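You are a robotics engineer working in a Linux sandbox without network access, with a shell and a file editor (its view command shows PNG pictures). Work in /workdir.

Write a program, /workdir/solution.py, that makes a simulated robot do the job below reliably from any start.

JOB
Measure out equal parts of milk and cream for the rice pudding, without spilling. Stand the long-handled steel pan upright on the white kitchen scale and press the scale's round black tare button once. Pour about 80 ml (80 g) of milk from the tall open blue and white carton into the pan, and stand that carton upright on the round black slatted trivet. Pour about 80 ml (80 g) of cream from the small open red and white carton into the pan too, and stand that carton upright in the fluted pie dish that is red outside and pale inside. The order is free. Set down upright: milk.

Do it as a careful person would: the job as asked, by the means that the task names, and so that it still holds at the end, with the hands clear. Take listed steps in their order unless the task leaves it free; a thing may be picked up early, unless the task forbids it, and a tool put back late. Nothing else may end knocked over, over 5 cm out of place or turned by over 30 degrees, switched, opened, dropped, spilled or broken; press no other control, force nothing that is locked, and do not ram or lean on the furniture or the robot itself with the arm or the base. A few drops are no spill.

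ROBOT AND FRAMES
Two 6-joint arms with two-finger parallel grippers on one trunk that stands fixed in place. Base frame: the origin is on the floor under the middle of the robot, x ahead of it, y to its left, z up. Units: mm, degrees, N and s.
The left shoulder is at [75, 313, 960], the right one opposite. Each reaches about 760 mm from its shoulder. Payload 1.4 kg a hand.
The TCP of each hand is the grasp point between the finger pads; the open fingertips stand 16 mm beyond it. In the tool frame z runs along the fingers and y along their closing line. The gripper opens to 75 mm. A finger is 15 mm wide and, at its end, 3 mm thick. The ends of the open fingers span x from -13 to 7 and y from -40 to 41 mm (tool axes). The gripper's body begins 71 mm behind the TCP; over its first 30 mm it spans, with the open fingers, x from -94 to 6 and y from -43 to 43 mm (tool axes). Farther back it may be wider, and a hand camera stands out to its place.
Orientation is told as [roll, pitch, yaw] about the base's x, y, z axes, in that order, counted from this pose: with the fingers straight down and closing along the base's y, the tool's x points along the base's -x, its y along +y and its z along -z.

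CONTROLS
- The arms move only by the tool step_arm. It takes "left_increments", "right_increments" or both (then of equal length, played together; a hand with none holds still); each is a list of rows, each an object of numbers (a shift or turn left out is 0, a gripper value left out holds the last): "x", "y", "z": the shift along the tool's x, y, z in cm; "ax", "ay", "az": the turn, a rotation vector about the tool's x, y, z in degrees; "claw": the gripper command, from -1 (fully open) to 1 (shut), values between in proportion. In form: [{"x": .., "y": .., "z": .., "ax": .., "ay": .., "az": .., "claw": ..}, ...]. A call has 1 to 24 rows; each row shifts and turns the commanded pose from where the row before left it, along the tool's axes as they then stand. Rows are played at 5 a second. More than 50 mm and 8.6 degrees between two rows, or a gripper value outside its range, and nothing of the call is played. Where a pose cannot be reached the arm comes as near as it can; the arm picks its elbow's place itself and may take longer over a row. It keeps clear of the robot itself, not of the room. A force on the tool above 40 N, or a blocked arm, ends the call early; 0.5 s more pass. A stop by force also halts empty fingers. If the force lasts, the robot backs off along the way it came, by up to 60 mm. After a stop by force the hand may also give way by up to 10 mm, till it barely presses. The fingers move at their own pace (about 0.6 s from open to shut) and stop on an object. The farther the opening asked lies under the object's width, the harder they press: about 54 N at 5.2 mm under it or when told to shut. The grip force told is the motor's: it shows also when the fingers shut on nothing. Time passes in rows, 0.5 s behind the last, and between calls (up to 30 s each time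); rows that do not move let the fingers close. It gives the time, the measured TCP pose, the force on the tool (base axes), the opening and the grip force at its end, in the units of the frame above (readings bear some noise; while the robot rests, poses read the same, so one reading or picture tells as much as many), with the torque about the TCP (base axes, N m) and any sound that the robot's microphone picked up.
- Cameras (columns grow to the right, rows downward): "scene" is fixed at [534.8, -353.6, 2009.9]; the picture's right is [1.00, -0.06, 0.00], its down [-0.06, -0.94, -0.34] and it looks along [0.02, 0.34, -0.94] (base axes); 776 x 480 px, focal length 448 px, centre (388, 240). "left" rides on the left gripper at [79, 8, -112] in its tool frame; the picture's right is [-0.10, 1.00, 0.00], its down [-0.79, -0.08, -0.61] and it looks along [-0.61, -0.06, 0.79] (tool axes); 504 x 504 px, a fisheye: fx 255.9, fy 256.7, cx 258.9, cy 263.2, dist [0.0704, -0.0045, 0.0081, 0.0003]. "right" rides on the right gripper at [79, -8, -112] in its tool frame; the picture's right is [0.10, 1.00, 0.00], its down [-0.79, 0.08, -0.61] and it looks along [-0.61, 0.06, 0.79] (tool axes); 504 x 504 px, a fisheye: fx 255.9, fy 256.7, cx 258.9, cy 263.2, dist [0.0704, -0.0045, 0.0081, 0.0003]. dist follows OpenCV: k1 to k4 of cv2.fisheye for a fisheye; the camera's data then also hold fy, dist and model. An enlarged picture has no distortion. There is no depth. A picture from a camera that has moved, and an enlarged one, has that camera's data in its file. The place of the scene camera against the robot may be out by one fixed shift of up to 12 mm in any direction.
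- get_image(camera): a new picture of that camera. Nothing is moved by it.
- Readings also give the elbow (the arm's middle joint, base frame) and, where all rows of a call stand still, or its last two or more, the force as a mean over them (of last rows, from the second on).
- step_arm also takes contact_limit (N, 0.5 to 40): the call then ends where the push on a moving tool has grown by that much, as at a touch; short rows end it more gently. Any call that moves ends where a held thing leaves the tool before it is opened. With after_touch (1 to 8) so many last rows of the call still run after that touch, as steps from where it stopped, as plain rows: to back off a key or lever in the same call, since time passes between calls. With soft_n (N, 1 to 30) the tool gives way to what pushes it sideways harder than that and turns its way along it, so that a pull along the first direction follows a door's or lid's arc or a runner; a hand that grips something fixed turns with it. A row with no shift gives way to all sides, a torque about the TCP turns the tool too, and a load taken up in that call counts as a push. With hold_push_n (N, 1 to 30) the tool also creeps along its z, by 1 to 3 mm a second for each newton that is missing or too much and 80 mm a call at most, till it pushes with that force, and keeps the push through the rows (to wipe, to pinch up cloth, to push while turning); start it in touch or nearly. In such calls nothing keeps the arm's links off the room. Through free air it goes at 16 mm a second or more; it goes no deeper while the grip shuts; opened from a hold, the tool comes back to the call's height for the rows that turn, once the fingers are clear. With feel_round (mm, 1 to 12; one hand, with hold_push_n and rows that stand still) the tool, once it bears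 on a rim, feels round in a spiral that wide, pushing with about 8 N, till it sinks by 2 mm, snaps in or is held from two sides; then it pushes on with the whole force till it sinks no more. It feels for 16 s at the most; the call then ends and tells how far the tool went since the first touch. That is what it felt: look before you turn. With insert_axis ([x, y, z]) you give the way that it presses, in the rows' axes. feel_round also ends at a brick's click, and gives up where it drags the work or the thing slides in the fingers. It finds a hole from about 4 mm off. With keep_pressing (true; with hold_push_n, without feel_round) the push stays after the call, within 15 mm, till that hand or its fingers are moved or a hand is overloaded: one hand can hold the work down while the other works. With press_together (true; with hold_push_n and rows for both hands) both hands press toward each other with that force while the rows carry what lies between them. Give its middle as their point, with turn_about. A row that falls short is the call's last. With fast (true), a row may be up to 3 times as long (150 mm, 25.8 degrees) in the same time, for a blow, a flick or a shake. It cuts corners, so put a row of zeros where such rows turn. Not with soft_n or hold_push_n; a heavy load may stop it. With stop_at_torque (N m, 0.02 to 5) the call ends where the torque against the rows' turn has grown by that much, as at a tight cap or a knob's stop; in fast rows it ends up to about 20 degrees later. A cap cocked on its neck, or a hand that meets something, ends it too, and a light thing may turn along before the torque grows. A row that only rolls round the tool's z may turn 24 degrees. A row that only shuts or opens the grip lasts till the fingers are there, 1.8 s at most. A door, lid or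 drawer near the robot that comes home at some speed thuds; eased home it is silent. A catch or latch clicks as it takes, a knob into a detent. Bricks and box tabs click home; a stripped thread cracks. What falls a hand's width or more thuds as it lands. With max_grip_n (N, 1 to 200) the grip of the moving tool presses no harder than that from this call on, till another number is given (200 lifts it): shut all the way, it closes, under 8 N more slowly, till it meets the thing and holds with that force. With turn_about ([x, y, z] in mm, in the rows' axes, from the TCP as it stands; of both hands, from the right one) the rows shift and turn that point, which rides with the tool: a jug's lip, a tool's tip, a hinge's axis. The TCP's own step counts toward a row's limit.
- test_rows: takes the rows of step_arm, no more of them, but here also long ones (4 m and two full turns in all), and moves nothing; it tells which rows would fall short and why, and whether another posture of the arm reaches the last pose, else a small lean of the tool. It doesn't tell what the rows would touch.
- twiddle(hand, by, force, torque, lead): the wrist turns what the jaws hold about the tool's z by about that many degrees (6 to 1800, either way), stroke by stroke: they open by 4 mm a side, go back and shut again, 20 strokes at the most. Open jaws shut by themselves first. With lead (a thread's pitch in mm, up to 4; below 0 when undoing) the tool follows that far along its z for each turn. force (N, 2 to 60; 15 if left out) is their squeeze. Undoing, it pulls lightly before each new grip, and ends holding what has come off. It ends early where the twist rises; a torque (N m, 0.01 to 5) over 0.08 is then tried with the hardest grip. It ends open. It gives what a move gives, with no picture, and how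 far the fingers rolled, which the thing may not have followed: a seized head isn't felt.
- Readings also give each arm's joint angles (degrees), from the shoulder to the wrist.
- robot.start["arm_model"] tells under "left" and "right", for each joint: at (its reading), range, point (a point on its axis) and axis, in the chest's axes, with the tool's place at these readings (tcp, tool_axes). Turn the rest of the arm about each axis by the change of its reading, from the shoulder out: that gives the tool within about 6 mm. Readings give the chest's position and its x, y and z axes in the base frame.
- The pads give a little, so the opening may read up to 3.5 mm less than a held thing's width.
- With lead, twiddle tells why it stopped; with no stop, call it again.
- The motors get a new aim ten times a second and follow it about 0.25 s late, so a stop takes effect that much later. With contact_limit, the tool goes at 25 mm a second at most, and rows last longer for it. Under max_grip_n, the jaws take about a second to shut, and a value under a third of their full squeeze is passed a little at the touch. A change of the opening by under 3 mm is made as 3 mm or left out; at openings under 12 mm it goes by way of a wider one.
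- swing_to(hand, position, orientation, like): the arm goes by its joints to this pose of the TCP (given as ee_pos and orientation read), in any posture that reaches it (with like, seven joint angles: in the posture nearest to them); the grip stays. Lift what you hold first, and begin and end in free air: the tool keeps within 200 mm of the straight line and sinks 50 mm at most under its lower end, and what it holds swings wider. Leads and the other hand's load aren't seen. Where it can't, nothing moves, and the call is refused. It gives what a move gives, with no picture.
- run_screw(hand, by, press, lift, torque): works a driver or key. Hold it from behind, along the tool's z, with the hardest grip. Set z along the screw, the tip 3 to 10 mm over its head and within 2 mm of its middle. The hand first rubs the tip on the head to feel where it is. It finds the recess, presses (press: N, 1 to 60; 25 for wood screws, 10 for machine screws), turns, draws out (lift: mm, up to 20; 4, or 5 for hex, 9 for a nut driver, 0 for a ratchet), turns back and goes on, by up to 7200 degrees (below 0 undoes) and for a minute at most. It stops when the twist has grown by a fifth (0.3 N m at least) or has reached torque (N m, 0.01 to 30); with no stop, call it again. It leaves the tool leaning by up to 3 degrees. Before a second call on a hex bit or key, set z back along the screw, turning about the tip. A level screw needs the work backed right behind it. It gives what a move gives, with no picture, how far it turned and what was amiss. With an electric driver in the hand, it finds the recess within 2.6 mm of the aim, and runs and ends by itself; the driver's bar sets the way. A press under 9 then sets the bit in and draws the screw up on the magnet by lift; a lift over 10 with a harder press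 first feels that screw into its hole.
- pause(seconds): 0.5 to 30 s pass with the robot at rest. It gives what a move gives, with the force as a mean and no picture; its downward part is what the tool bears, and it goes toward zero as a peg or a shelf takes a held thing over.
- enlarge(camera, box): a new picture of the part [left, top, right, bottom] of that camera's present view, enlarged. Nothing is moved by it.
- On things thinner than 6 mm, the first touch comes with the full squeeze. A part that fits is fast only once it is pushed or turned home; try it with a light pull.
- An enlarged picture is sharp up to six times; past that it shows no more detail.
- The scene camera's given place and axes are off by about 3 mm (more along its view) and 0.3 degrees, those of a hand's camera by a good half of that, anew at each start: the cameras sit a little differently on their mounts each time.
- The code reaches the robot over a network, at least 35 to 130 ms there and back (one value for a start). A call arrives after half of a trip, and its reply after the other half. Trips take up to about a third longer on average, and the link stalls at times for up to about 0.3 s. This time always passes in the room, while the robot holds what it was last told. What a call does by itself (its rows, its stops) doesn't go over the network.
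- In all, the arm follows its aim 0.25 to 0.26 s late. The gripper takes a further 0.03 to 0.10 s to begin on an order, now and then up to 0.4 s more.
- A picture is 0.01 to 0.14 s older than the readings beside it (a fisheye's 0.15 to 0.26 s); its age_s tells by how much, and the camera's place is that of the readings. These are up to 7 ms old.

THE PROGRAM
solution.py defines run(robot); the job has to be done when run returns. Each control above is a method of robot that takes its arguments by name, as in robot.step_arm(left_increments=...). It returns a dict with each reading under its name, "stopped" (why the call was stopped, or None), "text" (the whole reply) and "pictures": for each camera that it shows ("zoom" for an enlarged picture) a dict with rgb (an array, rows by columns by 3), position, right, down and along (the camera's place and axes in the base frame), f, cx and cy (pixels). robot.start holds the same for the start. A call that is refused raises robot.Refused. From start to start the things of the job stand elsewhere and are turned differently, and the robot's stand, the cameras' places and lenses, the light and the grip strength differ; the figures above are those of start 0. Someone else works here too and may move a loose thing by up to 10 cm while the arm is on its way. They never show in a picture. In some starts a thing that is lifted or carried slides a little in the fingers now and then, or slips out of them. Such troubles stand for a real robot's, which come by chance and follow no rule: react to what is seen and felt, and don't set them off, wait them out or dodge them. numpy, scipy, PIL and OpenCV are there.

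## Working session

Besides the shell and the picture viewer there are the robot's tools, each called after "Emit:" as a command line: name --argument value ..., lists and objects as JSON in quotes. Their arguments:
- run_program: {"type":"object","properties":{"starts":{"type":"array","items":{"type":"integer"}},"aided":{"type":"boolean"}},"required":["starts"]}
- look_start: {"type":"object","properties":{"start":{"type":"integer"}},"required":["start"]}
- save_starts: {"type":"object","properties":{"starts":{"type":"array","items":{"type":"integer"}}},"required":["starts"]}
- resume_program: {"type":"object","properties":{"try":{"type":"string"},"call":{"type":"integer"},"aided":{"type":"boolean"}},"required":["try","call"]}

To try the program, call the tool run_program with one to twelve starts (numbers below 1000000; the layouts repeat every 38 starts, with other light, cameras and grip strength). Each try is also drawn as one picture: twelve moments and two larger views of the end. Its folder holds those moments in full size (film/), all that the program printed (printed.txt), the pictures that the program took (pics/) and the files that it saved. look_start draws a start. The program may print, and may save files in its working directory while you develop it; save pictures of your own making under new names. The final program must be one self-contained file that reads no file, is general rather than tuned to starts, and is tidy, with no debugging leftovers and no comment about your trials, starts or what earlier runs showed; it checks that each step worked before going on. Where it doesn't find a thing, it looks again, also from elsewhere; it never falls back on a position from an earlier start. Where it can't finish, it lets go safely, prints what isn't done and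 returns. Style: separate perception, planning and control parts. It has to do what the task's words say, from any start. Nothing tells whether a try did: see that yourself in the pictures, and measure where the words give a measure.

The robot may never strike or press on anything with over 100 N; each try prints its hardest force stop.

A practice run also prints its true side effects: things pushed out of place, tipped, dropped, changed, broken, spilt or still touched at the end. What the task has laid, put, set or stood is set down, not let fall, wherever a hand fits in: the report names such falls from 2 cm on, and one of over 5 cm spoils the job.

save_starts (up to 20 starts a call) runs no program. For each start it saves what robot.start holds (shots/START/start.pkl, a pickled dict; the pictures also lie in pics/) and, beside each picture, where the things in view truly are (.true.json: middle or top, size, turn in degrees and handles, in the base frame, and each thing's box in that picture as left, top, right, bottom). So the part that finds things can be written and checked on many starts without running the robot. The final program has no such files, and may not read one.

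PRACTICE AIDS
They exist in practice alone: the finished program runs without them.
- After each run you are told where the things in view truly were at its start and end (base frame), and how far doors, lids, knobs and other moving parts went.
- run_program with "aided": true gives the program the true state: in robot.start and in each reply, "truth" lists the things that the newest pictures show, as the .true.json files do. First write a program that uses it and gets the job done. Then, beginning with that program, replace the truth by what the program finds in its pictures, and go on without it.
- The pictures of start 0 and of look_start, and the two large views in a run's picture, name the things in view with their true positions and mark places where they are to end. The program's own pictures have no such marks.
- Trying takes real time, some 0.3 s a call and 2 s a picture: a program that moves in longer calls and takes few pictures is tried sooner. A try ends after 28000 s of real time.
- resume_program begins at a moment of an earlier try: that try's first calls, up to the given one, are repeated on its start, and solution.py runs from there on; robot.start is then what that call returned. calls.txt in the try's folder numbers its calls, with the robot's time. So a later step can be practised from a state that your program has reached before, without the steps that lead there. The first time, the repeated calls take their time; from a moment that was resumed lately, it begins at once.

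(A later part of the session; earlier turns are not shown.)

```bash
cd /workdir && cat dev/blk.py; for r in 020 021 022; do echo == $r; cut -c1-260 runs/${r}_start0/log.txt | head -50; done
```

```text
import sys,pickle;sys.path.insert(0,'/workdir')
from sol import *
np.set_printoptions(precision=1,suppress=True,linewidth=200)
def run(robot):
    f=open('log.txt','w')
    def log(*a): print(*a,file=f,flush=True)
    h='left';d=pickle.load(open('/workdir/runs/019_start0/looks/081s.pkl','rb'))
    A=Arm(h,robot.start);A.claw=1.0;A.force=4.0;A.point=d['arms'][h].point
    def show(tag,r):
        A.read(r);d=to_vector(inverse(A.reading)@A.command)
        log(tag,'t%.1f'%r['time'],A.reading[:3,3],'d %.1f a %.1f'%(length(d[:3]),length(d[3:])),arm_joints(h,A.command)-A.joints,np.array(r['left_wrist_force']),r['stopped'])
    def sync(aim):
        q=aim-A.force*A.give(aim);tool=arm_frames(h,q)[-1]
        att=Rotation.from_matrix((tool@FINGERS_DOWN)[:3,:3]).as_euler("xyz",degrees=True)
        r=robot.swing_to(hand=h,position=tool[:3,3].tolist(),orientation=att.tolist(),like=np.insert(q,2,0.0).tolist())
        A.restart(aim);A.command=tool;show('sync',r);log('   ',r['text'][:150].replace('\n',' / '),'...',r['text'][-250:].replace('\n',' / '))
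    show('start',robot.start)
    sync(A.joints)
    def move(tag,v,n):
        T=arm_frames(h,A.aim)[-1];aim0=A.aim
        rows=[x for k in range(1,n+1) for x in A.rows(arm_joints(h,shift(*np.array(v)*k/n)@T))]
        r=robot.step_arm(left_increments=rows+[{}]);show(tag+str(v)+'/%d'%n,r)
        if r['stopped']:
            log('   ',r['text'][-400:].replace('\n',' / '));sync(A.aim)
    for k in range(4): move('up',(0,0,5),1)
    move('up',(0,0,20),4)
    move('dn',(0,0,-20),4)
    move('up',(0,0,15),1)
    move('dn',(0,0,-15),1)
    move('up',(0,0,30),1)
    move('dn',(0,0,-30),1)
    move('x',(-25,0,0),1)
    move('x',(25,0,0),1)
    move('y',(0,-25,0),5)
    move('up',(0,0,30),6)
== 020
level far 1 z928 d 5.4 a 0.5 [ 0.   0.9 -0.1 -0.3  0.   0.1] [0.5 0.3 1.6] None
level far 2 z923 d 5.3 a 0.5 [ 0.   0.8  0.1 -0.4  0.   0.1] [ 0.  -0.6  2.5] None
level far 3 z917 d 4.7 a 0.4 [ 0.   0.9  0.  -0.4  0.   0.1] [ 0.6 -0.7  1.8] None
level far 4 z915 d 7.9 a 0.9 [-0.1  0.9  0.3 -0.5  0.   0.1] [-0.1 -0.3  5. ] None
level far 5 z915 d 12.5 a 1.1 [-0.1  1.4  0.8 -1.1 -0.1  0.1] [-1.3 -1.4  6.6] None
level far 6 z914 d 17.2 a 1.6 [ 0.   2.   1.1 -1.4 -0.2  0.1] [-3.7 -0.3  9. ] None
level far 7 z914 d 21.9 a 2.3 [-0.1  2.4  1.2 -1.4 -0.5  0.1] [-4.7 -0.6  9.6] None
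level far 8 z914 d 26.9 a 3.0 [-0.2  3.1  1.3 -1.4 -0.7  0.1] [-6.  -1.1 12.8] None
level far 9 z914 d 31.8 a 3.8 [-0.2  3.6  1.4 -1.2 -0.8  0.2] [-8.3 -0.8 13.3] None
level far 10 z913 d 36.8 a 4.7 [-0.3  4.   1.4 -0.8 -1.   0.3] [-9.3 -0.9 14.7] None
level far 11 z912 d 41.6 a 5.5 [-0.4  4.5  1.5 -0.6 -1.3  0.3] [-11.6  -1.2  15.8] None
level far 12 z915 d 49.8 a 6.9 [-0.6  5.1  1.8 -0.2 -1.9  0.3] [-0.5  0.1  0.8] stopped in row 3 (right hand): the force on the tool passed its limit at 40 N (the readings are from after the stop); the commanded pose is now the measured one
time: 26.2
left_ee_pos: [386.5, 601.7, 1052.6]
left_orientation: [13.6, -16.7, -1.6]
left_wrist_force: [0.8, 0.2, -0.5]
left_mean force: [0.51, -0.66, -2.0]
left_ft_torque: [0.01, -0.09, -0.03]
left_finger_gap: 75.0
left_grasp_force: 0.1
left_joint angles: [-39.3, 31.6, 0.0, 47.8, 79.2, 89.7, -38.9]
left_elbow: [182.1, 400.0, 1185.1]
right_ee_pos: [482.3, -207.6, 915.0]
right_orientation: [0.3, -51.0, -0.8]
right_wrist_force: [-0.5, 0.1, 0.8]
right_mean force: [-13.59, -1.56, 20.26]
right_ft_torque: [-0.01, -0.03, -0.03]
right_finger_gap: 0.0
right_grasp_force: 0.1
right_joint angles: [16.1, 7.7, 0.0, 124.4, -1.9, 102.8, 10.8]
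right_elbow: [112.8, -284.9, 1221.9]
right joints allow a turn about the tool's z of: [110.0, -130.0]
chest position: [0.0, 0.1, 959.9]
chest axes: [[1.0, 0.0, 0.0], [0.0, 1.0, 0.0], [0.0, 0.0, 1.0]]
stops so far: 1, the hardest at 40 N
stopped in row 3 (right hand
steep 1 z929 d 5.8 a 0.4 [ 0.1  0.6  0.5 -0.7 -0.1  0. ] [ 0.4 -0.4  1. ] None
steep 2 z923 d 4.5 a 0.4 [ 0.1  0.6  0.2 -0.5 -0.1  0. ] [-0.3 -1.5  1.6] None
steep 3 z917 d 4.1 a 0.4 [ 0.1  0.3  0.5 -0.4 -0.1  0. ] [1.  0.2 1.2] None
steep 4 z916 d 8.0 a 0.5 [ 0.2  0.6  1.1 -1.2 -0.   0. ] [1.3 0.1 5.2] None
steep 5 z916 d 12.7 a 0.6 [ 0.2  1.   1.8 -2.1 -0.1  0.1] [1.  0.4 8.4] None
steep 6 z916 d 17.4 a 0.8 [ 0.2  1.4  2.3 -2.9 -0.1  0.1] [ 0.5  1.  11. ] None
steep 7 z916 d 22.3 a 1.3 [ 0.3  2.2  2.5 -3.4 -0.1  0.1] [-2.5 -0.1 13. ] None
steep 8 z915 d 27.0 a 1.7 [ 0.3  2.9  2.7 -3.9 -0.1  0.2] [-3.7 -0.6 16.1] None
steep 9 z915 d 31.3 a 2.2 [ 0.3  3.7  2.8 -4.3 -0.1  0.2] [-4.4 -1.4 20.1] None
steep 10 z915 d 36.2 a 2.4 [ 0.4  4.4  3.1 -5.  -0.   0.4] [-6.3 -0.5 21.3] None
steep 11 z914 d 40.7 a 2.7 [ 0.3  4.9  3.4 -5.7 -0.1  0.4] [-8.8 -1.6 23.5] None
steep 12 z911 d 42.6 a 2.5 [ 0.2  5.1  3.8 -6.4 -0.1  0.4] [-7.5 -0.8 25.6] None
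steep 13 z911 d 47.2 a 2.8 [ 0.1  5.8  4.1 -7.1 -0.3  0.4] [-9.4 -2.2 27.7] None
steep 14 z910 d 51.6 a 3.0 [ 0.1  6.5  4.4 -7.9 -0.5  0.4] [-10.8  -2.   31.9] None
== 021
1 z930 d 12.1 a 0.7 [ 31.    9.5 106.5  39.2  90.5   1. ] [-0.2  1.1  1.4 -1.8 -0.2 -0.3] [ 2.3 -2.1  8.1] None
2 z930 d 16.7 a 0.9 [ 30.9   9.3 106.8  38.8  90.5   1. ] [-0.1  1.5  2.  -2.5 -0.2 -0.3] [ 2.3 -1.3  9.7] None
3 z930 d 21.5 a 1.5 [ 31.    8.8 107.7  37.9  90.5   1. ] [-0.2  2.3  1.9 -2.7 -0.2 -0.3] [-1.2 -0.1 12.4] None
4 z929 d 25.8 a 1.7 [ 30.9   8.6 108.1  37.5  90.5   1. ] [-0.1  2.8  2.3 -3.4 -0.2 -0.3] [-0.9  0.2 16. ] None
5 z929 d 30.5 a 2.0 [ 30.9   8.4 108.5  37.   90.5   1. ] [-0.1  3.3  2.7 -4.1 -0.2 -0.3] [-2.8  0.4 17.1] None
6 z928 d 35.1 a 2.3 [ 30.9   8.2 108.9  36.5  90.5   1. ] [-0.1  3.9  3.1 -4.7 -0.2 -0.3] [-4.7  2.1 20.3] None
7 z928 d 39.8 a 2.7 [ 30.9   7.8 109.6  35.8  90.5   1.1] [-0.1  4.6  3.2 -5.1 -0.2 -0.4] [-4.8  2.  23.2] None
8 z928 d 44.4 a 3.0 [ 30.9   7.6 109.9  35.4  90.5   1.1] [-0.1  5.2  3.6 -5.8 -0.2 -0.4] [-6.5  3.  23.9] None
9 z927 d 48.4 a 3.1 [ 30.9   7.5 110.3  34.9  90.5   1.1] [-0.1  5.7  3.9 -6.5 -0.2 -0.4] [-6.8  2.4 25.1] None
10 z924 d 50.3 a 3.1 [ 31.    7.6 110.9  34.3  90.5   1.1] [-0.2  6.1  4.  -7.  -0.2 -0.4] [-6.4  4.2 27.6] None
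11 z923 d 54.8 a 3.5 [ 30.9   7.3 111.5  33.7  90.5   1.1] [-0.1  6.8  4.1 -7.5 -0.2 -0.4] [-8.8  4.1 30.6] None
12 z921 d 58.1 a 3.3 [ 30.9   7.3 111.8  33.5  90.4   1.1] [-0.1  7.3  4.4 -8.4 -0.1 -0.4] [-10.2   5.5  33.9] None
13 z920 d 62.1 a 3.3 [ 30.9   7.3 112.1  33.3  90.4   1.1] [-0.1  7.8  4.8 -9.4 -0.1 -0.4] [-10.9   5.4  36.5] None
14 z931 d 77.8 a 2.8 [ 30.9   6.  110.9  36.3  91.2   1. ] [ -0.1   9.6   6.6 -13.5  -0.9  -0.3] [-0.8 -0.7  7.3] stopped in row 2 (left hand): the force on the tool passed its limit at 42 N (the readings are from after the stop); the commanded pose is now the
st position: [-0.0, -0.2, 960.0]
chest axes: [[1.0, 0.0, 0.0001], [0.0, 1.0, 0.0], [-0.0001, 0.0, 1.0]]
stops so far: 1, the hardest at 42 N
stopped in row 2 (left hand): the force on the tool passed its limit at 42 N (the readings are from after the stop); the commanded pose is now the measured one
== 022
start t113.6 [ 521.1  -36.9 1041.6] d 0.9 a 0.1 [ 0.  0.  0. -0.  0.  0.] [-6.1  3.  -6.1] None
sync t114.4 [ 522.4  -37.4 1044. ] d 45.1 a 9.4 [ 0.  -1.8 -1.3 -5.  -0.3 -2. ] [ 6.1 -3.9 -1.3] None
    time: 114.4 / left_ee_pos: [522.4, -37.4, 1044.0] / left_orientation: [36.2, -53.2, -111.9] / left_wrist_force: [6.1, -3.9, -1.3] / left_ft_torque: [0.04, 0.3 ... 1] / right_finger_gap: 75.0 / right_grasp_force: 0.0 / right_joint angles: [9.8, -17.2, 0.0, 
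up(0, 0, 5)/1 t115.3 [ 522.3  -38.3 1049.1] d 41.8 a 8.8 [-0.1 -1.2 -1.6 -4.7 -0.4 -2. ] [-5.1  2.3 -6.1] None
up(0, 0, 5)/1 t116.3 [ 522.5  -38.5 1054.2] d 41.5 a 8.6 [-0.1 -1.  -2.1 -4.2 -0.4 -2. ] [-1.3  0.7 -5.8] None
up(0, 0, 5)/1 t117.3 [ 523.3  -38.2 1059.5] d 40.9 a 8.5 [-0.1 -1.1 -1.9 -4.2 -0.3 -2. ] [-5.6  2.3 -5.5] None
up(0, 0, 5)/1 t118.2 [ 523.1  -38.1 1064.5] d 40.8 a 8.4 [-0.1 -1.  -2.  -4.2 -0.3 -2. ] [-7.   3.7 -7.1] None
up(0, 0, 20)/4 t119.9 [ 523.4  -38.  1085.7] d 39.0 a 8.2 [-0.  -1.  -1.9 -4.  -0.3 -2. ] [-6.1  2.8 -7.1] None
dn(0, 0, -20)/4 t121.5 [ 524.6  -38.9 1060.1] d 51.3 a 10.2 [-0.1 -3.4  0.1 -5.7 -0.4 -2. ] [ 7.1 -4.2 -1.2] None
up(0, 0, 15)/1 t122.4 [ 524.8  -38.7 1087.1] d 32.6 a 7.7 [-0.  -1.3 -0.4 -4.8 -0.3 -2. ] [-6.1  2.9 -5.5] None
dn(0, 0, -15)/1 t123.9 [ 511.2  -32.4 1032.3] d 81.7 a 17.5 [ -0.1  -4.4  -0.6 -10.4  -0.4  -3.6] [-0.2 -0.1 -1.9] stopped in row 2 (left hand): the arm was blocked; the commanded pose is now the measured one
    .0 / right_grasp_force: 0.0 / right_joint angles: [9.8, -17.2, 0.0, 75.2, 80.2, 89.9, -0.7] / right_elbow: [2.9, -309.9, 1212.0] / left joints allow a turn about the tool's z of: [70.0, -170.0] / chest position: [0.1, 0.1, 959.9] / chest axes: [[1.0, 0.0, 
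sync t124.7 [ 525.4  -38.3 1054. ] d 53.8 a 10.0 [ 0.  -2.9 -1.3 -4.6 -0.5 -1.9] [10.  -4.7 -0.5] None
    time: 124.7 / left_ee_pos: [525.4, -38.3, 1054.0] / left_orientation: [35.1, -52.9, -110.9] / left_wrist_force: [10.0, -4.7, -0.5] / left_ft_torque: [0.02, 0. ... gap: 75.0 / right_grasp_force: 0.0 / right_joint angles: [9.8, -17.2, 0.0, 75.2, 80.2, 89.9, 
up(0, 0, 30)/1 t125.6 [ 523.5  -36.9 1101.1] d 33.7 a 7.6 [ 0.  -0.6 -1.6 -4.2 -0.4 -1.8] [-5.8  2.6 -6.6] None
dn(0, 0, -30)/1 t127.1 [ 509.9  -30.4 1028.1] d 86.3 a 18.1 [ -0.1  -4.2  -1.4 -10.3  -0.6  -3.4] [ 0.2 -0.8 -2. ] stopped in row 2 (left hand): the arm was blocked; the commanded pose is now the measured one
    .0 / right_grasp_force: 0.1 / right_joint angles: [9.8, -17.2, 0.0, 75.2, 80.2, 89.9, -0.7] / right_elbow: [2.9, -309.9, 1212.0] / left joints allow a turn about the tool's z of: [70.0, -170.0] / chest position: [0.1, 0.1, 959.9] / chest axes: [[1.0, 0.0, 
sync t127.9 [ 525.3  -38.3 1050.5] d 57.3 a 10.4 [-0.1 -3.1 -1.5 -4.6 -0.7 -1.9] [ 4.1 -2.5 -5.4] None
    time: 127.9 / left_ee_pos: [525.3, -38.3, 1050.5] / left_orientation: [34.5, -52.7, -110.3] / left_wrist_force: [4.1, -2.5, -5.4] / left_ft_torque: [-0.05, 0. ... finger_gap: 75.0 / right_grasp_force: 0.0 / right_joint angles: [9.8, -17.2, 0.0, 75.2, 80.2,
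x(-25, 0, 0)/1 t128.8 [ 496.6  -36.8 1064.2] d 46.8 a 9.5 [ 0.1 -2.1 -1.  -5.5 -0.1 -1.5] [ 5.8 -2.7 -0.5] None
x(25, 0, 0)/1 t129.8 [ 524.   -38.3 1065.7] d 39.7 a 7.9 [-0.3 -0.7 -2.6 -3.3 -0.9 -2.1] [-7.1  2.5 -7.6] None
y(0, -25, 0)/5 t131.5 [ 523.4  -62.3 1066.4] d 39.8 a 8.0 [ 0.2 -1.1 -1.4 -4.8 -0.  -1.1] [-3.6  2.1 -5.4] None
up(0, 0, 30)/6 t133.5 [ 524.   -61.9 1097.4] d 37.8 a 7.8 [ 0.2 -1.2 -1.2 -4.8  0.1 -1.1] [-5.6  3.6 -7.9] None
```

```bash
cd /workdir && grep -v '^right_\|^chest\|^left joints\|^right joints\|^left_ft\|^left_finger\|^left_grasp\|^left_elbow\|^left_mean' runs/024_start76/log.txt | sed -n 1,110p | cut -c1-250
```

```text
 31  35.1 survey  dis 741:105 mil 892:111 cre 424:102/104 sca 1216:103/103 pan 912:71 tri 336:111
 31  35.1   left [ 0.   0.5 -0.2  6.9 -1.6  0.6 20.4 -3.4 -7.5]
 31  35.1   right [  0.2   0.4  -0.3   0.4   1.9  -2.4 -10.5   2.7   3.1]
 31  35.1   dish[731 -272 900|0 l0.1][739 -264 900|-93 l0.0] milk[628 138 900|55 l0.0][633 146 900|-35 l0.0] cream[527 -388 900|4 l0.0][537 -383 900|95 l0.0] scale[563 -26 900|-1 l0.1][570 -20 900|0 l0.0] pan[476 245 900|86 l0.0][484 250 900|90 l0.0]
 31  35.1 TAKE pan
 31  35.1   grip 2.8 left (-59 -22 61|-68 34 12)
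 31  35.1 PARK right
 32  66.1   route left (295 254 1161|-13 55 -3) (494 184 1043|18 34 12)
 36  71.2   look  dis 78:106 mil 129:112 cre 49:103 sca 137:95 pan 142:87 tri 34:100  Dl[-0.3  1.4  0.8] cpu0.6
 37  73.9   go left [ 0.7 -0.3  0.   0.1  0.3  0.2] gap34
 39  75.9   trim left off [1.4 0.3 1.6] bias [ 0.  -0.2  0.4 -0.7  0.3  0. ] F0.0
 42  77.0   look  dis 77:106 mil 117:118 cre 49:104 sca 138:96 pan 147:102 tri 15:94  cpu0.6
 43  78.6   go left [-2.3 -0.7  0.2 -0.1 -0.7 -0.4] gap34
 45  80.6   trim left off [-2.   0.5 -5.4] bias [ 0.  -0.2  0.5 -0.   0.2 -0.2] F0.0
 48  81.6   look  dis 79:108 mil 114:112 cre 49:104 sca 138:98 pan 146:93 tri 13:114  cpu0.7
 49  83.5   go left [ 5.6  0.4  1.7 -0.3  0.7  0.9] gap34
 50  85.4   go left [ 3.3  1.4 -0.1 -0.1  0.6  0.8] gap34
 51  87.2   gap left 0.0 7.4
 55  89.9   bear left off [-1.   0.4 -2.4] F3.8
 56  92.0   go left [ 2.2 -0.1  0.7  0.2 -0.1  0.1] gap7
 59  95.0   trim left off [ 0.5 -1.8 -0.3] bias [ 0.  -0.1 -0.   0.3  0.5  0.1] F3.8
 62  96.0   look  dis 78:108 mil 105:115 cre 49:105 sca 139:99 pan 117:93/92 tri 14:106  Dpan[ 0.4 -3.   3.  -1.4 -1.5  0.9] held[483 241 948|88 l2.0] F3.8 gap7.4 true tilt 1 cpu1.3
 62  96.0 PARK right
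 62  96.0 LEAVE pan scale [580 -27 918|-0 l0.1]
 62  96.0   route left (496 183 1004|19 35 12) (460 -33 1055|4 35 11) (376 -128 1022|-21 35 12) (419 -121 1005|-37 35 11) (522 -43 1005|-70 37 11)
 66 104.7   look  dis 126:107 mil 17:111 cre 72:104 sca 182:92 pan 127:106/102 tri 19:81  Dl[-0.1  0.1 -3.2] held[461 26 997|73 l0.8] F3.8 gap7.4 true tilt 0 cpu1.4
 70 110.0   look  dis 66:106 mil 26:59/44/14/41/49 cre 102:102 sca 28:107 pan 115:104/104 tri 0:0  Dl[-0.8  1.4 -2.8] held[403 -71 965|48 l1.8] F3.8 gap7.4 true tilt 1 cpu2.3
 74 115.5   look  dis 57:107 mil 9:44 cre 96:102 sca 29:98 pan 117:98/71 tri 9:133  held[460 -75 949|32 l1.6] F3.8 gap7.4 true tilt 1 cpu1.3
 78 121.4   look  dis 57:107 mil 18:110 cre 76:108 sca 139:94 pan 124:106/100 tri 29:121  Dsca[-3.2  0.3 -0.  -0.   0.   0.1] Dtri[ 6.3  3.1  0.  -0.   0.  -0. ] held[583 -24 951|0 l1.3] F3.8 gap7.4 true tilt 2 cpu1.4
 79 124.2   go left [ 0.9  2.   0.8 -0.5  0.3 -0.3] gap7
 80 125.7 STOPPED stopped in row 2 (left hand): the arm was blocked; the commanded pose is now the measured one time: 125.7
left_ee_pos: [517.2, -44.0, 1014.1]
left_orientation: [20.6, -54.4, -91.3]
left_wrist_force: [-1.7, 1.0, -2.0]
left_joint angles: [31.1, 31.6, 0.0, 71.7, 25.3, 60.9, -35.4]
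 81 126.5 !!! Setback a move was stopped: stopped in row 2 (left hand): the arm was blocked; the commanded pose is now the measured one
 81 126.5 PARK right
 81 126.5 LEAVE pan scale [579 -26 918|-1 l0.1]
 81 126.5   route left (514 -39 981|-72 39 6) (523 -43 1005|-70 36 10)
 85 129.1   look  dis 57:106 mil 16:110 cre 75:110 sca 139:97 pan 126:98/79 tri 27:116  held[582 -27 947|-1 l0.3] F3.8 gap7.4 true tilt 1 cpu1.4
 86 131.8   go left [ 2.2 -0.9  3.5  0.2  0.3 -0.2] gap7
 87 133.2 STOPPED stopped in row 2 (left hand): the arm was blocked; the commanded pose is now the measured one time: 133.2
left_ee_pos: [515.7, -43.6, 1014.0]
left_orientation: [20.3, -54.8, -90.7]
left_wrist_force: [-1.8, 0.8, -2.0]
left_joint angles: [31.1, 31.0, 0.0, 72.9, 24.4, 60.9, -34.7]
 88 134.0 !!! Setback a move was stopped: stopped in row 2 (left hand): the arm was blocked; the commanded pose is now the measured one
 88 134.0 PARK right
 88 134.0 LEAVE pan scale [579 -26 918|-0 l0.1]
 88 134.0   route left (512 -37 979|-72 39 6) (522 -43 1006|-70 36 10)
 89 136.0 STOPPED stopped in row 3 (left hand): the arm was blocked; the commanded pose is now the measured one time: 136.0
left_ee_pos: [512.8, -43.0, 1017.3]
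left_orientation: [17.7, -54.3, -88.3]
left_wrist_force: [0.5, 0.2, -1.2]
left_joint angles: [31.2, 31.4, 0.0, 70.7, 27.4, 60.9, -34.1]
 90 136.8 !!! Setback a move was stopped: stopped in row 3 (left hand): the arm was blocked; the commanded pose is now the measured one
 90 136.8 PARK right
 90 136.8 LEAVE pan scale [579 -26 918|-0 l0.1]
 90 136.8   route left (509 -37 983|-73 40 4) (522 -43 1006|-70 36 10)
 91 138.7 STOPPED stopped in row 3 (left hand): the arm was blocked; the commanded pose is now the measured one time: 138.7
left_ee_pos: [512.5, -41.7, 1016.8]
left_orientation: [17.7, -53.9, -88.6]
left_wrist_force: [-0.8, -0.3, -1.7]
left_joint angles: [31.1, 31.4, 0.0, 70.6, 28.0, 60.9, -34.7]
 92 139.4 !!! Setback a move was stopped: stopped in row 3 (left hand): the arm was blocked; the commanded pose is now the measured one
 92 139.4 PARK right
 92 139.4 LEAVE pan scale [579 -26 918|-0 l0.1]
 92 139.4   route left (508 -35 983|-73 40 4) (522 -43 1006|-70 36 10)
 93 141.6 STOPPED stopped in row 4 (left hand): the arm was blocked; the commanded pose is now the measured one time: 141.6
left_ee_pos: [513.8, -43.3, 1016.6]
left_orientation: [18.1, -54.2, -88.8]
left_wrist_force: [-0.4, 0.4, -0.9]
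left_joint angles: [31.2, 31.6, 0.0, 70.7, 27.2, 61.0, -34.4]
 94 142.4 !!! Setback a move was stopped: stopped in row 4 (left hand): the arm was blocked; the commanded pose is now the measured one
 94 142.4 PARK right
 94 142.4 LEAVE pan scale [579 -26 918|-0 l0.1]
 94 142.4   route left (510 -37 982|-72 40 4) (522 -43 1006|-70 36 10)
 95 144.3 STOPPED stopped in row 3 (left hand): the arm was blocked; the commanded pose is now the measured one time: 144.3
left_ee_pos: [514.3, -42.5, 1016.9]
left_orientation: [17.7, -54.1, -88.4]
left_wrist_force: [0.8, 0.3, -1.2]
left_joint angles: [31.0, 31.7, 0.0, 70.3, 27.8, 61.0, -34.4]
 96 145.1 !!! Setback a move was stopped: stopped in row 3 (left hand): the arm was blocked; the commanded pose is now the measured one
 96 145.1 PARK right
 96 145.1 LEAVE pan scale [579 -26 918|-0 l0.1]
 96 145.1   route left (511 -35 982|-72 40 4) (522 -43 1006|-70 36 10)
 97 147.0 STOPPED stopped in row 3 (left hand): the arm was blocked; the commanded pose is now the measured one time: 147.0
left_ee_pos: [513.4, -44.3, 1016.4]
left_orientation: [17.9, -54.1, -89.0]
left_wrist_force: [-0.1, 0.4, -1.5]
left_joint angles: [31.2, 31.9, 0.0, 70.0, 27.9, 60.7, -34.7]
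 98 147.8 !!! Setback a move was stopped: stopped in row 3 (left hand): the arm was blocked; the commanded pose is now the measured one
 98 147.8 PARK right
 98 147.8 LEAVE pan scale [579 -26 918|-0 l0.1]
 98 147.8   route left (510 -38 982|-73 40 4) (522 -43 1006|-70 36 10)
 99 149.7 STOPPED stopped in row 3 (left hand): the arm was blocked; the commanded pose is now the measured one time: 149.7
left_ee_pos: [514.2, -43.2, 1016.7]
left_orientation: [17.8, -54.1, -88.7]
left_wrist_force: [-0.5, -0.1, -1.6]
left_joint angles: [31.1, 31.8, 0.0, 70.1, 27.8, 60.8, -34.5]
100 150.5 !!! Setback a move was stopped: stopped in row 3 (left hand): the arm was blocked; the commanded pose is now the measured one
100 150.5 PARK right
100 150.5 LEAVE pan scale [579 -26 918|-0 l0.1]
100 150.5   route left (510 -37 983|-73 40 4) (522 -43 1006|-70 36 10)
101 152.4 STOPPED stopped in row 3 (left hand): the arm was blocked; the commanded pose is now the measured one time: 152.4
left_ee_pos: [514.6, -43.2, 1016.7]
left_orientation: [17.8, -53.9, -88.7]
left_wrist_force: [-0.4, 0.3, -1.3]
left_joint angles: [31.1, 32.1, 0.0, 69.6, 28.3, 61.0, -34.7]
102 153.2 !!! Setback a move was stopped: stopped in row 3 (left hand): the arm was blocked; the commanded pose is now the measured one
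```

```bash
cd /workdir && sed -n 1,140p src/c_perception.py
```

```text
# ---------------------------------------------------------------------------
# Perception
# ---------------------------------------------------------------------------

def camera_pose(picture):
    pose = shift(*picture["position"])
    axes = np.array([picture["right"], picture["down"], picture["along"]]).T
    pose[:3, :3] = Rotation.from_matrix(axes).as_matrix()
    return pose


def sample(image, pixels):
    """Image values at an array of pixels."""
    flat = pixels.reshape(-1, 2).astype(np.float32)
    grid = np.resize(flat, (len(flat) // 512 + 1, 512, 2))
    values = cv2.remap(image, grid, None, cv2.INTER_LINEAR)
    return values.reshape(grid.shape[0] * 512, -1)[:len(flat)].reshape(pixels.shape[:-1] + image.shape[2:])


def ramp(value, low, high):
    return np.clip((value - low) / (high - low), 0.0, 1.0)


def ink(grey, size):
    """The share of light that is taken by dark things narrower than size."""
    return 1.0 - grey / (cv2.morphologyEx(grey, cv2.MORPH_CLOSE, np.ones((size, size))) + 1.0)


class View:
    """A picture of a hand camera, with the joint readings and openings of both arms."""

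    def __init__(self, side, picture, joints, gaps):
        self.side, self.joints, self.gaps = side, joints, gaps
        self.mount = inverse(arm_frames(side, joints[side])[-1]) @ camera_pose(picture)
        self.rgb = np.asarray(picture["rgb"], np.uint8)
        self.focus = np.array([picture["f"], picture.get("fy", picture["f"])])
        self.centre = np.array([picture["cx"], picture["cy"]]) - 0.5
        self.fisheye = picture.get("dist")
        self._maps = {}

    def _stretch(self, angle):
        return np.polyval([*self.fisheye[::-1], 1.0], angle * angle)

    def pixels(self, points):
        """Pixels of points in the camera's frame."""
        if self.fisheye is None:
            return points[..., :2] / np.maximum(points[..., 2:], 1.0) * self.focus + self.centre
        radius = np.hypot(points[..., 0], points[..., 1]) + 1e-9
        angle = np.minimum(np.arctan2(radius, points[..., 2]), 1.6)
        return points[..., :2] * (angle * self._stretch(angle) / radius)[..., None] * self.focus + self.centre

    def rays(self, pixels):
        """Directions of a fisheye's pixels in the camera's frame."""
        flat = (pixels - self.centre) / self.focus
        angle = radius = length(flat) + 1e-9
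        for _ in range(6):
            angle = radius / self._stretch(angle)
        return np.c_[flat * (np.sin(angle) / radius)[:, None], np.cos(angle)]

    def layer(self, name):
        """A map over the picture: "smooth", "clear", "edges", "striped", "spot" or a colour."""
        if name not in self._maps:
            if " or " in name:
                self._maps[name] = np.maximum(*map(self.layer, name.split(" or ")))
            else:
                makers = {"smooth": self._smooth, "clear": self._clear, "edges": self._edges,
                          "striped": self._striped, "spot": self._spot}
                self._maps[name] = makers[name]() if name in makers else self._colour(name)
        return self._maps[name]

    def _smooth(self):
        return 4.0 * (cv2.GaussianBlur(np.float32(self.rgb), (0, 0), 0.7) + 8.0) ** 0.75

    def _clear(self):
        """Where neither the gripper nor the lens's border is in the way."""
        hidden = np.zeros(self.rgb.shape[:2], np.uint8)
        inner = self.gaps[self.side] / 2
        finger = np.array([(8, inner - 1, 17), (-14, inner - 1, 17), (8, inner + 4, 17), (8, inner - 1, -70),
                           (-94, inner - 1, -70), (8, inner + 26, -66), (-60, inner + 26, -66)], float)
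        body = np.array(list(itertools.product((-94, 8), (-60, 0, 60), (-60, -101, -140))), float)
        for part in (finger, finger * (1, -1, 1), body):
            outline = self.pixels(carry(inverse(self.mount), part)).clip(-4000, 4000)
            cv2.fillConvexPoly(hidden, cv2.convexHull(outline.astype(np.int32)), 1)
        hidden[[0, -1]] = hidden[:, [0, -1]] = 1
        if self.fisheye is not None:
            rows, columns = np.indices(hidden.shape)
            hidden[np.hypot(columns - self.centre[0], rows - self.centre[1]) > 1.15 * self.focus[0]] = 1
        return 1.0 - cv2.dilate(hidden, np.ones((7, 7), np.uint8)).astype(np.float32)

    def _edges(self):
        """Edge directions as doubled angles, so that clutter averages out."""
        smooth = cv2.GaussianBlur(self.layer("smooth"), (0, 0), 0.7)
        dx, dy = cv2.Sobel(smooth, -1, 1, 0) / 8, cv2.Sobel(smooth, -1, 0, 1) / 8
        xx, yy, xy = (dx * dx).mean(2), (dy * dy).mean(2), (dx * dy).mean(2)
        field = np.dstack([xx - yy, 2 * xy]) / (xx + yy + 25.0)[..., None]
        return cv2.GaussianBlur(field, (0, 0), 1.2)

    def _striped(self):
        return ramp(length(cv2.GaussianBlur(self.layer("edges"), (0, 0), 2.0)), 0.1, 0.3)

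    def _spot(self):
        return ink(cv2.GaussianBlur(self.rgb.mean(2, np.float32), (0, 0), 1.0), 25)

    def _colour(self, name):
        red, green, blue = np.moveaxis(cv2.GaussianBlur(np.float32(self.rgb), (0, 0), 1.0) + 8.0, 2, 0)
        if name == "red":
            return ramp(red / np.maximum(green, blue), 2.0, 2.7) * ramp(red, 45.0, 70.0)
        if name == "blue":
            return ramp(blue / red, 1.3, 1.8) * ramp(blue, 35.0, 55.0)
        if name == "pale":
            return ramp(green, 70.0, 120.0) * ramp(green / red, 0.55, 0.7)
        neutral = ramp(-red / green, -1.4, -1.22)
        return neutral * ramp(-green, -220.0, -140.0) if name == "grey" else neutral


class World:
    """Estimates of the arms' errors and of the things' poses, with their covariance.

    An arm has six joint offsets, a shift of its base and an error of its
    camera's mount. A thing has a pose: in the base frame, or in the frame of
    the tool that holds it.
    """

    ARM_SPREAD = [0.7, 0.7, 0.7, 4.0, 2.0, 3.0, 20.0, 6.0, 5.0, 1.5, 1.5, 1.5, 0.17, 0.17, 0.17]
    ARM_DRIFT = [0.08, 0.1, 0.1, 0.18, 0.14, 0.14] + [0.0] * 9
    RESTING = [8.0, 8.0, 0.3, 0.1, 0.1, 5.0]
    GRIPPED = [5.0, 2.5, 5.0, 3.0, 6.0, 3.0]

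    def __init__(self):
        self.slots = {side: np.arange(15) + 15 * k for k, side in enumerate(SIDES)}
        self.slots.update({name: np.arange(6) + 30 + 6 * k for k, name in enumerate(MODELS)})
        self.mean = np.zeros(30 + 6 * len(MODELS))
        self.covariance = np.diag(np.square(self.ARM_SPREAD * 2 + self.RESTING * len(MODELS)))
        self.anchor, self.holder = {}, {}

    def part(self, name, state=None):
        return (self.mean if state is None else state)[self.slots[name]]

    def frames(self, side, joints, state=None):
```

```bash
cd /workdir && for d in runs/0{15,19,23,24}_start*; do n=${d##*start}; echo "$((n%38)) $n $(grep -m1 '   left \[' $d/log.txt | cut -d[ -f2) | $(grep -m1 '   right \[' $d/log.txt | cut -d[ -f2) | $(grep -m1 ' grip ' $d/log.txt | awk '{print $5}') $(grep -c 'arm was blocked' $d/log.txt)"; done | sort -n | tr -s ' '
```

```text
0 0 -0. 0.8 -0.4 6.9 -1.7 0.9 17.7 0.3 -9.9] | 0.4 0.3 0. 0.3 2. -2.4 -13.4 0.9 4.1] | left 2
0 0 -0.1 0.7 0.1 6.6 -1.4 1. 20.4 -4.9 -6.7] | 0.1 0.2 -0.5 0.6 1.8 -2.7 -9.5 3.9 2. ] | left 20
0 76 0. 0.5 -0.2 6.9 -1.6 0.6 20.4 -3.4 -7.5] | 0.2 0.4 -0.3 0.4 1.9 -2.4 -10.5 2.7 3.1] | left 42
1 1 -0.2 0.4 0. 0. -1.5 -1.3 -3.4 2.7 3.6] | -0.2 0.6 0.1 0.1 -0.7 1.8 -2.9 -1.9 2.7] | left 0
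2 40 0.3 0.8 0.3 0.5 2.1 -1.5 -3. -2.1 7.6] | 0.6 0.3 -0.1 -1.1 1.7 1.2 -9.2 3.4 4.9] | left 0
3 3 -0.1 0.4 -0.2 2.9 -1.7 -1.2 5.4 0.5 -0.9] | 0.1 0.4 0. 1.6 1.9 -4.1 -6.7 0.5 3.4] | left 0
4 4 0.2 0.6 0. -1. 1. -1.1 -12.8 -1.1 5.8] | 0.3 0.6 0.2 0.6 1.4 -1.4 -4.6 3.2 5.7] | right 0
4 42 0.4 0.4 0.2 -1. 1.2 -0.9 -12.9 -1.1 6.5] | 0.4 0.5 0.2 0.7 1.4 -1.7 -5.1 2.5 5.9] | right 0
5 43 -0.1 0.4 -0.3 0.3 0.3 -0.8 -7.6 2.6 2.2] | -0.1 0.6 0.2 -0.9 -2.2 -1.7 -4.5 -2.1 4.6] | left 0
6 44 0.3 0.1 0.3 -0.2 3.7 -3. -7.5 -2.4 3.5] | 0.3 0.4 -0.2 -0.5 -1.1 0.3 -0.5 2.7 3.3] | left 0
7 7 -0.3 0.6 0.1 2.2 -1.4 -0.1 6. 1.7 6. ] | -0.3 0.6 -0.7 -1. -0.7 3.1 -11.8 -2. 2.9] | left 0
7 7 -0.3 0.7 0.3 2. -1.4 -0.2 2.8 2.4 6.4] | -0.2 0.5 -0.5 -1.1 -0.7 3. -11.6 -1.2 2.8] | left 0
8 46 0. 0.2 0.2 -0.6 -0.1 1.7 3.1 1.7 4.7] | 0.2 0.3 -0. -3.7 1.2 2.6 -13.1 -0.8 4.1] | left 0
9 9 0.5 0.8 -0.1 -0.3 1.3 3.3 -2.4 1.5 6.7] | 0.5 0.8 -0.7 0.3 1.9 4.1 -0.9 -1.3 4.9] | left 0
10 48 -0. 0.5 -0. 0. -0.1 -2.3 -11. -0.6 3.7] | -0.1 0.7 0.1 4.9 -0.4 -1.7 5.6 1.1 3.1] | left 0
12 50 0.3 0.3 -0.1 1.1 0.5 0.3 2.1 -2.3 1.2] | 0.4 0.3 0.1 -0.8 1.8 -1.5 -7. 2.5 3.9] | left 0
14 52 0. 0.7 0.1 0.9 0.7 1.8 -10.9 -2.3 6.7] | -0. 0.5 0.4 1.5 0.4 -1.5 -3.2 2.7 4.6] | left 0
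15 53 0.1 0.5 0.2 2.2 0.3 0.4 -7.2 0.9 3.7] | 0.1 0.4 0.1 3.7 -0. -2.4 -2.5 -0.5 2.3] | right 0
16 16 -0.2 0.2 0.1 2.9 1.3 -6. 9.2 -0.1 -4.9] | 0.1 0.2 -0.2 -2.1 -1. 2.1 -12.2 -0.5 5.2] | left 0
16 16 -0.2 0.3 0. 3. 1.1 -6.1 10. 1. -4.7] | 0.1 0.2 -0.2 -2. -1. 2.1 -11.1 -0.5 4.3] | left 0
16 54 -0.2 0.3 -0.2 3.1 1.2 -6.2 9.1 -3.5 -6. ] | -0.1 0.3 -0.3 -2.1 -1.1 2. -9.4 2.4 2.5] | left 0
17 17 0.1 0.4 0.5 3. 1.5 -0.9 -0.4 3.4 3.6] | 0. 0.5 -0.4 3.1 -1.9 1. 1.9 -1.6 1.7] | left 0
18 18 0.6 0.4 -0.5 -0.2 3.8 1.4 -8.8 -3.6 1.2] | 0.4 0.4 0. 2. 1.8 1.3 2.9 2.5 3.5] | left 0
18 56 0.6 0.6 -0.4 -0.6 4. 1.3 -11.5 -4.7 2.7] | 0.3 0.3 0.4 1.7 1.7 1.4 4.4 3.5 2. ] | left 0
19 19 -0.2 0.6 0.2 1.5 0. 0.4 -4.5 -0.9 3.3] | -0.2 0.4 -0. 1.4 -0.6 -1.7 -5.9 0.9 2.8] | left 0
20 20 -0.4 0.7 0.5 4.3 -0.4 -1.6 11. 1.3 7.3] | -0.2 0.6 -0. -5.6 -1. 1.6 -27.9 -0.4 3.9] | right 0
21 21 -0.2 0.4 0.2 -0.2 -2.3 -0.1 -3.2 0.5 3.8] | -0.1 0.3 -0.1 1.2 2.6 1.4 -6.7 0.2 5.2] | left 0
22 22 -0.3 0.3 -0.3 1.5 -0.6 2.1 -8.1 1.3 0.2] | -0.2 0.4 -0.3 4.8 -0.9 0.4 2.3 -1.8 -1.1] | left 0
23 23 0. 0.3 0.5 -1.9 1.3 0.5 -12.6 1. 6.1] | -0.1 0.4 0.5 -1.7 -0.5 0.1 -8.8 -0.9 9.8] | left 0
23 61 0.2 0.3 0.1 -1.6 1.3 0.7 -11.4 0.7 6.6] | 0.1 0.5 0.5 -1.8 -0.5 0.6 -9.6 -0.3 10.3] | left 0
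24 24 -0.3 0.4 0.1 -0.2 0.4 -1. -11.7 2.9 5.2] | -0.1 0.6 -0.2 -0.1 -2.5 1.7 -8.8 -2.4 5.5] | left 0
25 25 0.4 0.8 -0.4 0. -0.1 -1.9 -9.9 5.6 5.5] | 0.5 1. 0.2 2.3 0.1 0.4 -6.2 -4.3 11.7] | left 0
25 63 0.2 0.9 -0.4 -0.1 0. -2.1 -15.1 0.8 5.3] | 0. 0.8 -0.1 2.6 -0.1 -0.4 -6.9 0.4 7.6] | left 0
26 26 0.1 0.4 -0.1 4.7 1.5 -0.5 3.7 -0. -2.2] | 0.1 0.4 -0.4 4.9 -0.2 -0.4 1. -0.2 -3.6] | left 0
27 27 -0. 0.4 -0. 4. -0.7 -4.8 9. 0.5 -0.7] | 0.2 0.5 -0.1 0.4 0.8 0.1 -11.8 -0.9 6.1] | left 0
28 28 -0.5 0.3 0.2 -2.2 -2.9 0.2 -8.8 4.9 4.7] | -0.4 0.7 0. 1. -1.8 2.4 -1.6 -3.7 4.6] | left 0
29 67 -0.2 0.5 0.3 -3.6 -1. -2.4 -10.3 1.6 7.9] | -0.2 0.5 -0. -2.7 -0.7 -0.2 -7.9 -1.3 5.9] | right 0
30 30 0.1 0.7 0.1 -2. -0.2 -1.5 9.2 -1.2 8.4] | 0.3 0.7 -0.6 -7. 2.6 0.6 -17.9 2.2 2.9] | left 0
30 30 0.2 0.6 0.2 -2.2 -0.1 -1.4 7.3 -0.5 8.2] | 0.3 0.6 -0.6 -7. 2.5 0.5 -17.4 1.5 3.7] | left 2
30 68 -0. 0.8 0.2 -2.3 -0.1 -1.4 1. 1.7 9.6] | 0.2 0.5 -0.4 -7.2 2.3 0.6 -23. 0.3 3.8] | left 0
31 31 -0.4 0.3 0.4 -0.8 -1.5 -0.2 -12.6 2.2 4.9] | -0.3 0.2 0.7 2.6 -1.6 -2.6 2.7 -0.7 4.7] | left 0
32 32 -0.2 0.5 0.6 2.3 -0.9 2.3 -7. 0.3 5. ] | -0.1 0.6 0.1 5.1 1.7 -2.7 -1.1 0.3 0.4] | left 0
32 70 -0.1 0.6 0.5 2.4 -1. 2.7 -10.5 1.8 5.9] | 0. 0.6 0.3 4.8 1.7 -2.7 -5.4 -0.3 1.7] | left 0
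33 33 0.3 0.3 -0.3 3.9 1.6 3.6 18.1 -1.1 -2.7] | 0.4 0.3 -0.8 -4.2 1.5 2.6 -13.7 0.7 -1.4] | left 0
34 34 0.1 0. 0.1 3.1 0.6 -1.2 22.5 -2.9 -5.1] | 0.2 0.1 -0.6 -3.8 1.5 1.4 -11.4 2. 0.1] | left 0
35 35 -0.1 0.7 -0.3 0.7 -0.3 1.7 -12.1 1.7 2.8] | 0. 0.6 0. 1.5 -1.2 -1.1 -4.6 -2.8 3.3] | left 0
36 36 -0.3 0.3 -0.4 3.1 -0.2 -2.8 8.9 1.4 -2.1] | -0.2 0.4 -0.1 -2.5 -2.1 -1.8 -10.6 -1.3 2.6] | left 0
37 37 -0.1 0.5 -0.1 -3.8 -0.4 -2.7 -16.2 0.5 4. ] | -0.1 0.3 0.2 1. -0.5 -2.6 6.4 0.6 4.4] | right 0
```

```bash
cd /workdir && sed -n 140,260p src/c_perception.py; ls runs/024_start76/looks | tr '\n' ' ' | cut -c1-600
```

```text
    def frames(self, side, joints, state=None):
        """The true frames of an arm at the given readings."""
        error = self.part(side, state)
        return [shift(*error[6:9]) @ frame for frame in arm_frames(side, joints + error[:6])]

    def tool(self, side, joints, state=None):
        return self.frames(side, joints, state)[-1]

    def joints(self, side, tool):
        """The readings at which the tool truly has the given poses."""
        error = self.part(side)
        return arm_joints(side, shift(*-error[6:9]) @ tool) - error[:6]

    def camera(self, view, state=None):
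        error = to_pose(self.part(view.side, state)[9:])
        return self.tool(view.side, view.joints[view.side], state) @ error @ view.mount

    def pose(self, name, state=None):
        """A thing's pose in the base frame, or in the tool's frame if it is held."""
        error = to_pose(self.part(name, state))
        pose = error @ self.anchor[name]
        if name not in self.holder:
            pose[:3, 3] = self.anchor[name][:3, 3] + error[:3, 3]
        return pose

    def frame(self, name, view, state=None):
        """The frame in which a thing's pose is given, at the time of a view."""
        side = self.holder.get(name)
        return self.tool(side, view.joints[side], state) if side else np.eye(4)

    def placed(self, name, view, state=None):
        """A thing's pose in the base frame at the time of a view."""
        return self.frame(name, view, state) @ self.pose(name, state)

    def seen(self, name, view, state=None):
        """A thing's pose in the frame of a view's camera."""
        return inverse(self.camera(view, state)) @ self.placed(name, view, state)

    def resting(self):
        return [name for name in self.anchor if name not in self.holder]

    def covered(self, name):
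        """Whether another thing stands on this one."""
        feet = [self.pose(thing)[None, :3, 3] - 3.0 * UP for thing in self.resting()]
        return any(MODELS[name].distance(self.pose(name), foot)[0] < 0.0 for foot in feet)

    def copy(self):
        twin = World()
        twin.adopt(self)
        return twin

    def adopt(self, twin):
        self.mean, self.covariance = twin.mean.copy(), twin.covariance.copy()
        self.anchor, self.holder = dict(twin.anchor), dict(twin.holder)

    def put(self, name, pose, holder=None):
        """Start a new estimate of a thing's pose."""
        slot = self.slots[name]
        self.anchor[name], self.mean[slot] = pose, 0.0
        self.covariance[slot] = self.covariance[:, slot] = 0.0
        self.covariance[slot, slot] = np.square(self.GRIPPED if holder else self.RESTING)
        self.holder.pop(name, None)
        if holder:
            self.holder[name] = holder

    def drift(self):
        """Allow for the arms' errors changing with posture and load, and for things shifting."""
        for name, slot in self.slots.items():
            spread = self.ARM_DRIFT if name in SIDES else self.GRIPPED if name in self.holder else self.RESTING
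            self.covariance[slot, slot] += np.square(spread) * (1.0 if name in SIDES else 0.05)

    def slope(self, function, state, slots):
        """Value of a function of the state, and its slope in the given entries."""
        value = function(state)
        steps = 0.01 * np.eye(len(state))[slots]
        return value, np.stack([function(state + step) - value for step in steps], -1) / 0.01

    def refine(self, state, measures):
        """One robust Gauss-Newton step; measures are (slots, slope, error, weight)."""
        information = np.linalg.inv(self.covariance)
        pull = information @ (self.mean - state)
        for slots, slope, error, weight in measures:
            information[np.ix_(slots, slots)] += slope.T @ (slope * weight[:, None])
            pull[slots] += slope.T @ (weight * error)
        covariance = np.linalg.inv(information)
        return state + covariance @ pull, (covariance + covariance.T) / 2


def features(view):
    """The rays to the distinct spots of a picture, and the words that describe them."""
    grey = (16.0 * np.sqrt(view.rgb.mean(2))).clip(0, 255).astype(np.uint8)
    sift = cv2.SIFT_create(1200, contrastThreshold=0.015)
    spots, words = sift.detectAndCompute(grey, view.layer("clear").astype(np.uint8))
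    if len(spots) < 3:
        return np.zeros((3, 3)), np.zeros((3, 128))
    return view.rays(np.array([spot.pt for spot in spots]) - 0.25), np.sqrt(words / (words.sum(1)[:, None] + 1e-6))


def match(first, second):
    """Pairs of rays to the same features in two pictures."""
    unlike = 1.0 - first[1] @ second[1].T
    best, nearest = unlike.argmin(1), np.partition(unlike, 1, axis=1)
    good = (unlike.argmin(0)[best] == np.arange(len(best))) & (nearest[:, 0] < 0.6 * nearest[:, 1])
    return np.stack([first[0][good], second[0][best[good]]], 1)


def calibrate(world, views):
    """Find the arms' errors from the condition that rays to one feature meet.

    What is left over at each view is put down to a small turn of its camera.
    """
    found = [features(view) for view in views]
    pairs = {(i, j): match(found[i], found[j]) for i, j in itertools.combinations(range(len(views)), 2)}
    pairs = {key: rays for key, rays in pairs.items() if len(rays) >= 10}
    if not pairs:
        raise Trouble("the hand cameras show too little to calibrate the arms")
    numbers, rays = np.repeat(list(pairs), [len(rays) for rays in pairs.values()], 0), np.vstack(list(pairs.values()))

    def misses(state, turns=np.eye(4)):
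        cameras = (np.array([world.camera(view, state) for view in views]) @ turns)[numbers]
        directions = np.einsum("nkij,nkj->nki", cameras[..., :3, :3], rays)
000s.pkl 007.pkl 011.pkl 015.pkl 019.pkl 023.pkl 027.pkl 031.pkl 031s.pkl 036.pkl 042.pkl 048.pkl 054.pkl 062.pkl 062s.pkl 066.pkl 070.pkl 074.pkl 078.pkl 081s.pkl 085.pkl 088s.pkl 090s.pkl 092s.pkl 094s.pkl 096s.pkl 098s.pkl 100s.pkl 102s.pkl 106.pkl 108s.pkl 110s.pkl 112s.pkl 114s.pkl 116s.pkl 118s.pkl 120s.pkl 122s.pkl 124s.pkl 128.pkl 134.pkl 136s.pkl 138s.pkl 144.pkl 148.pkl 152.pkl 156.pkl 162.pkl 171.pkl 175.pkl 
```

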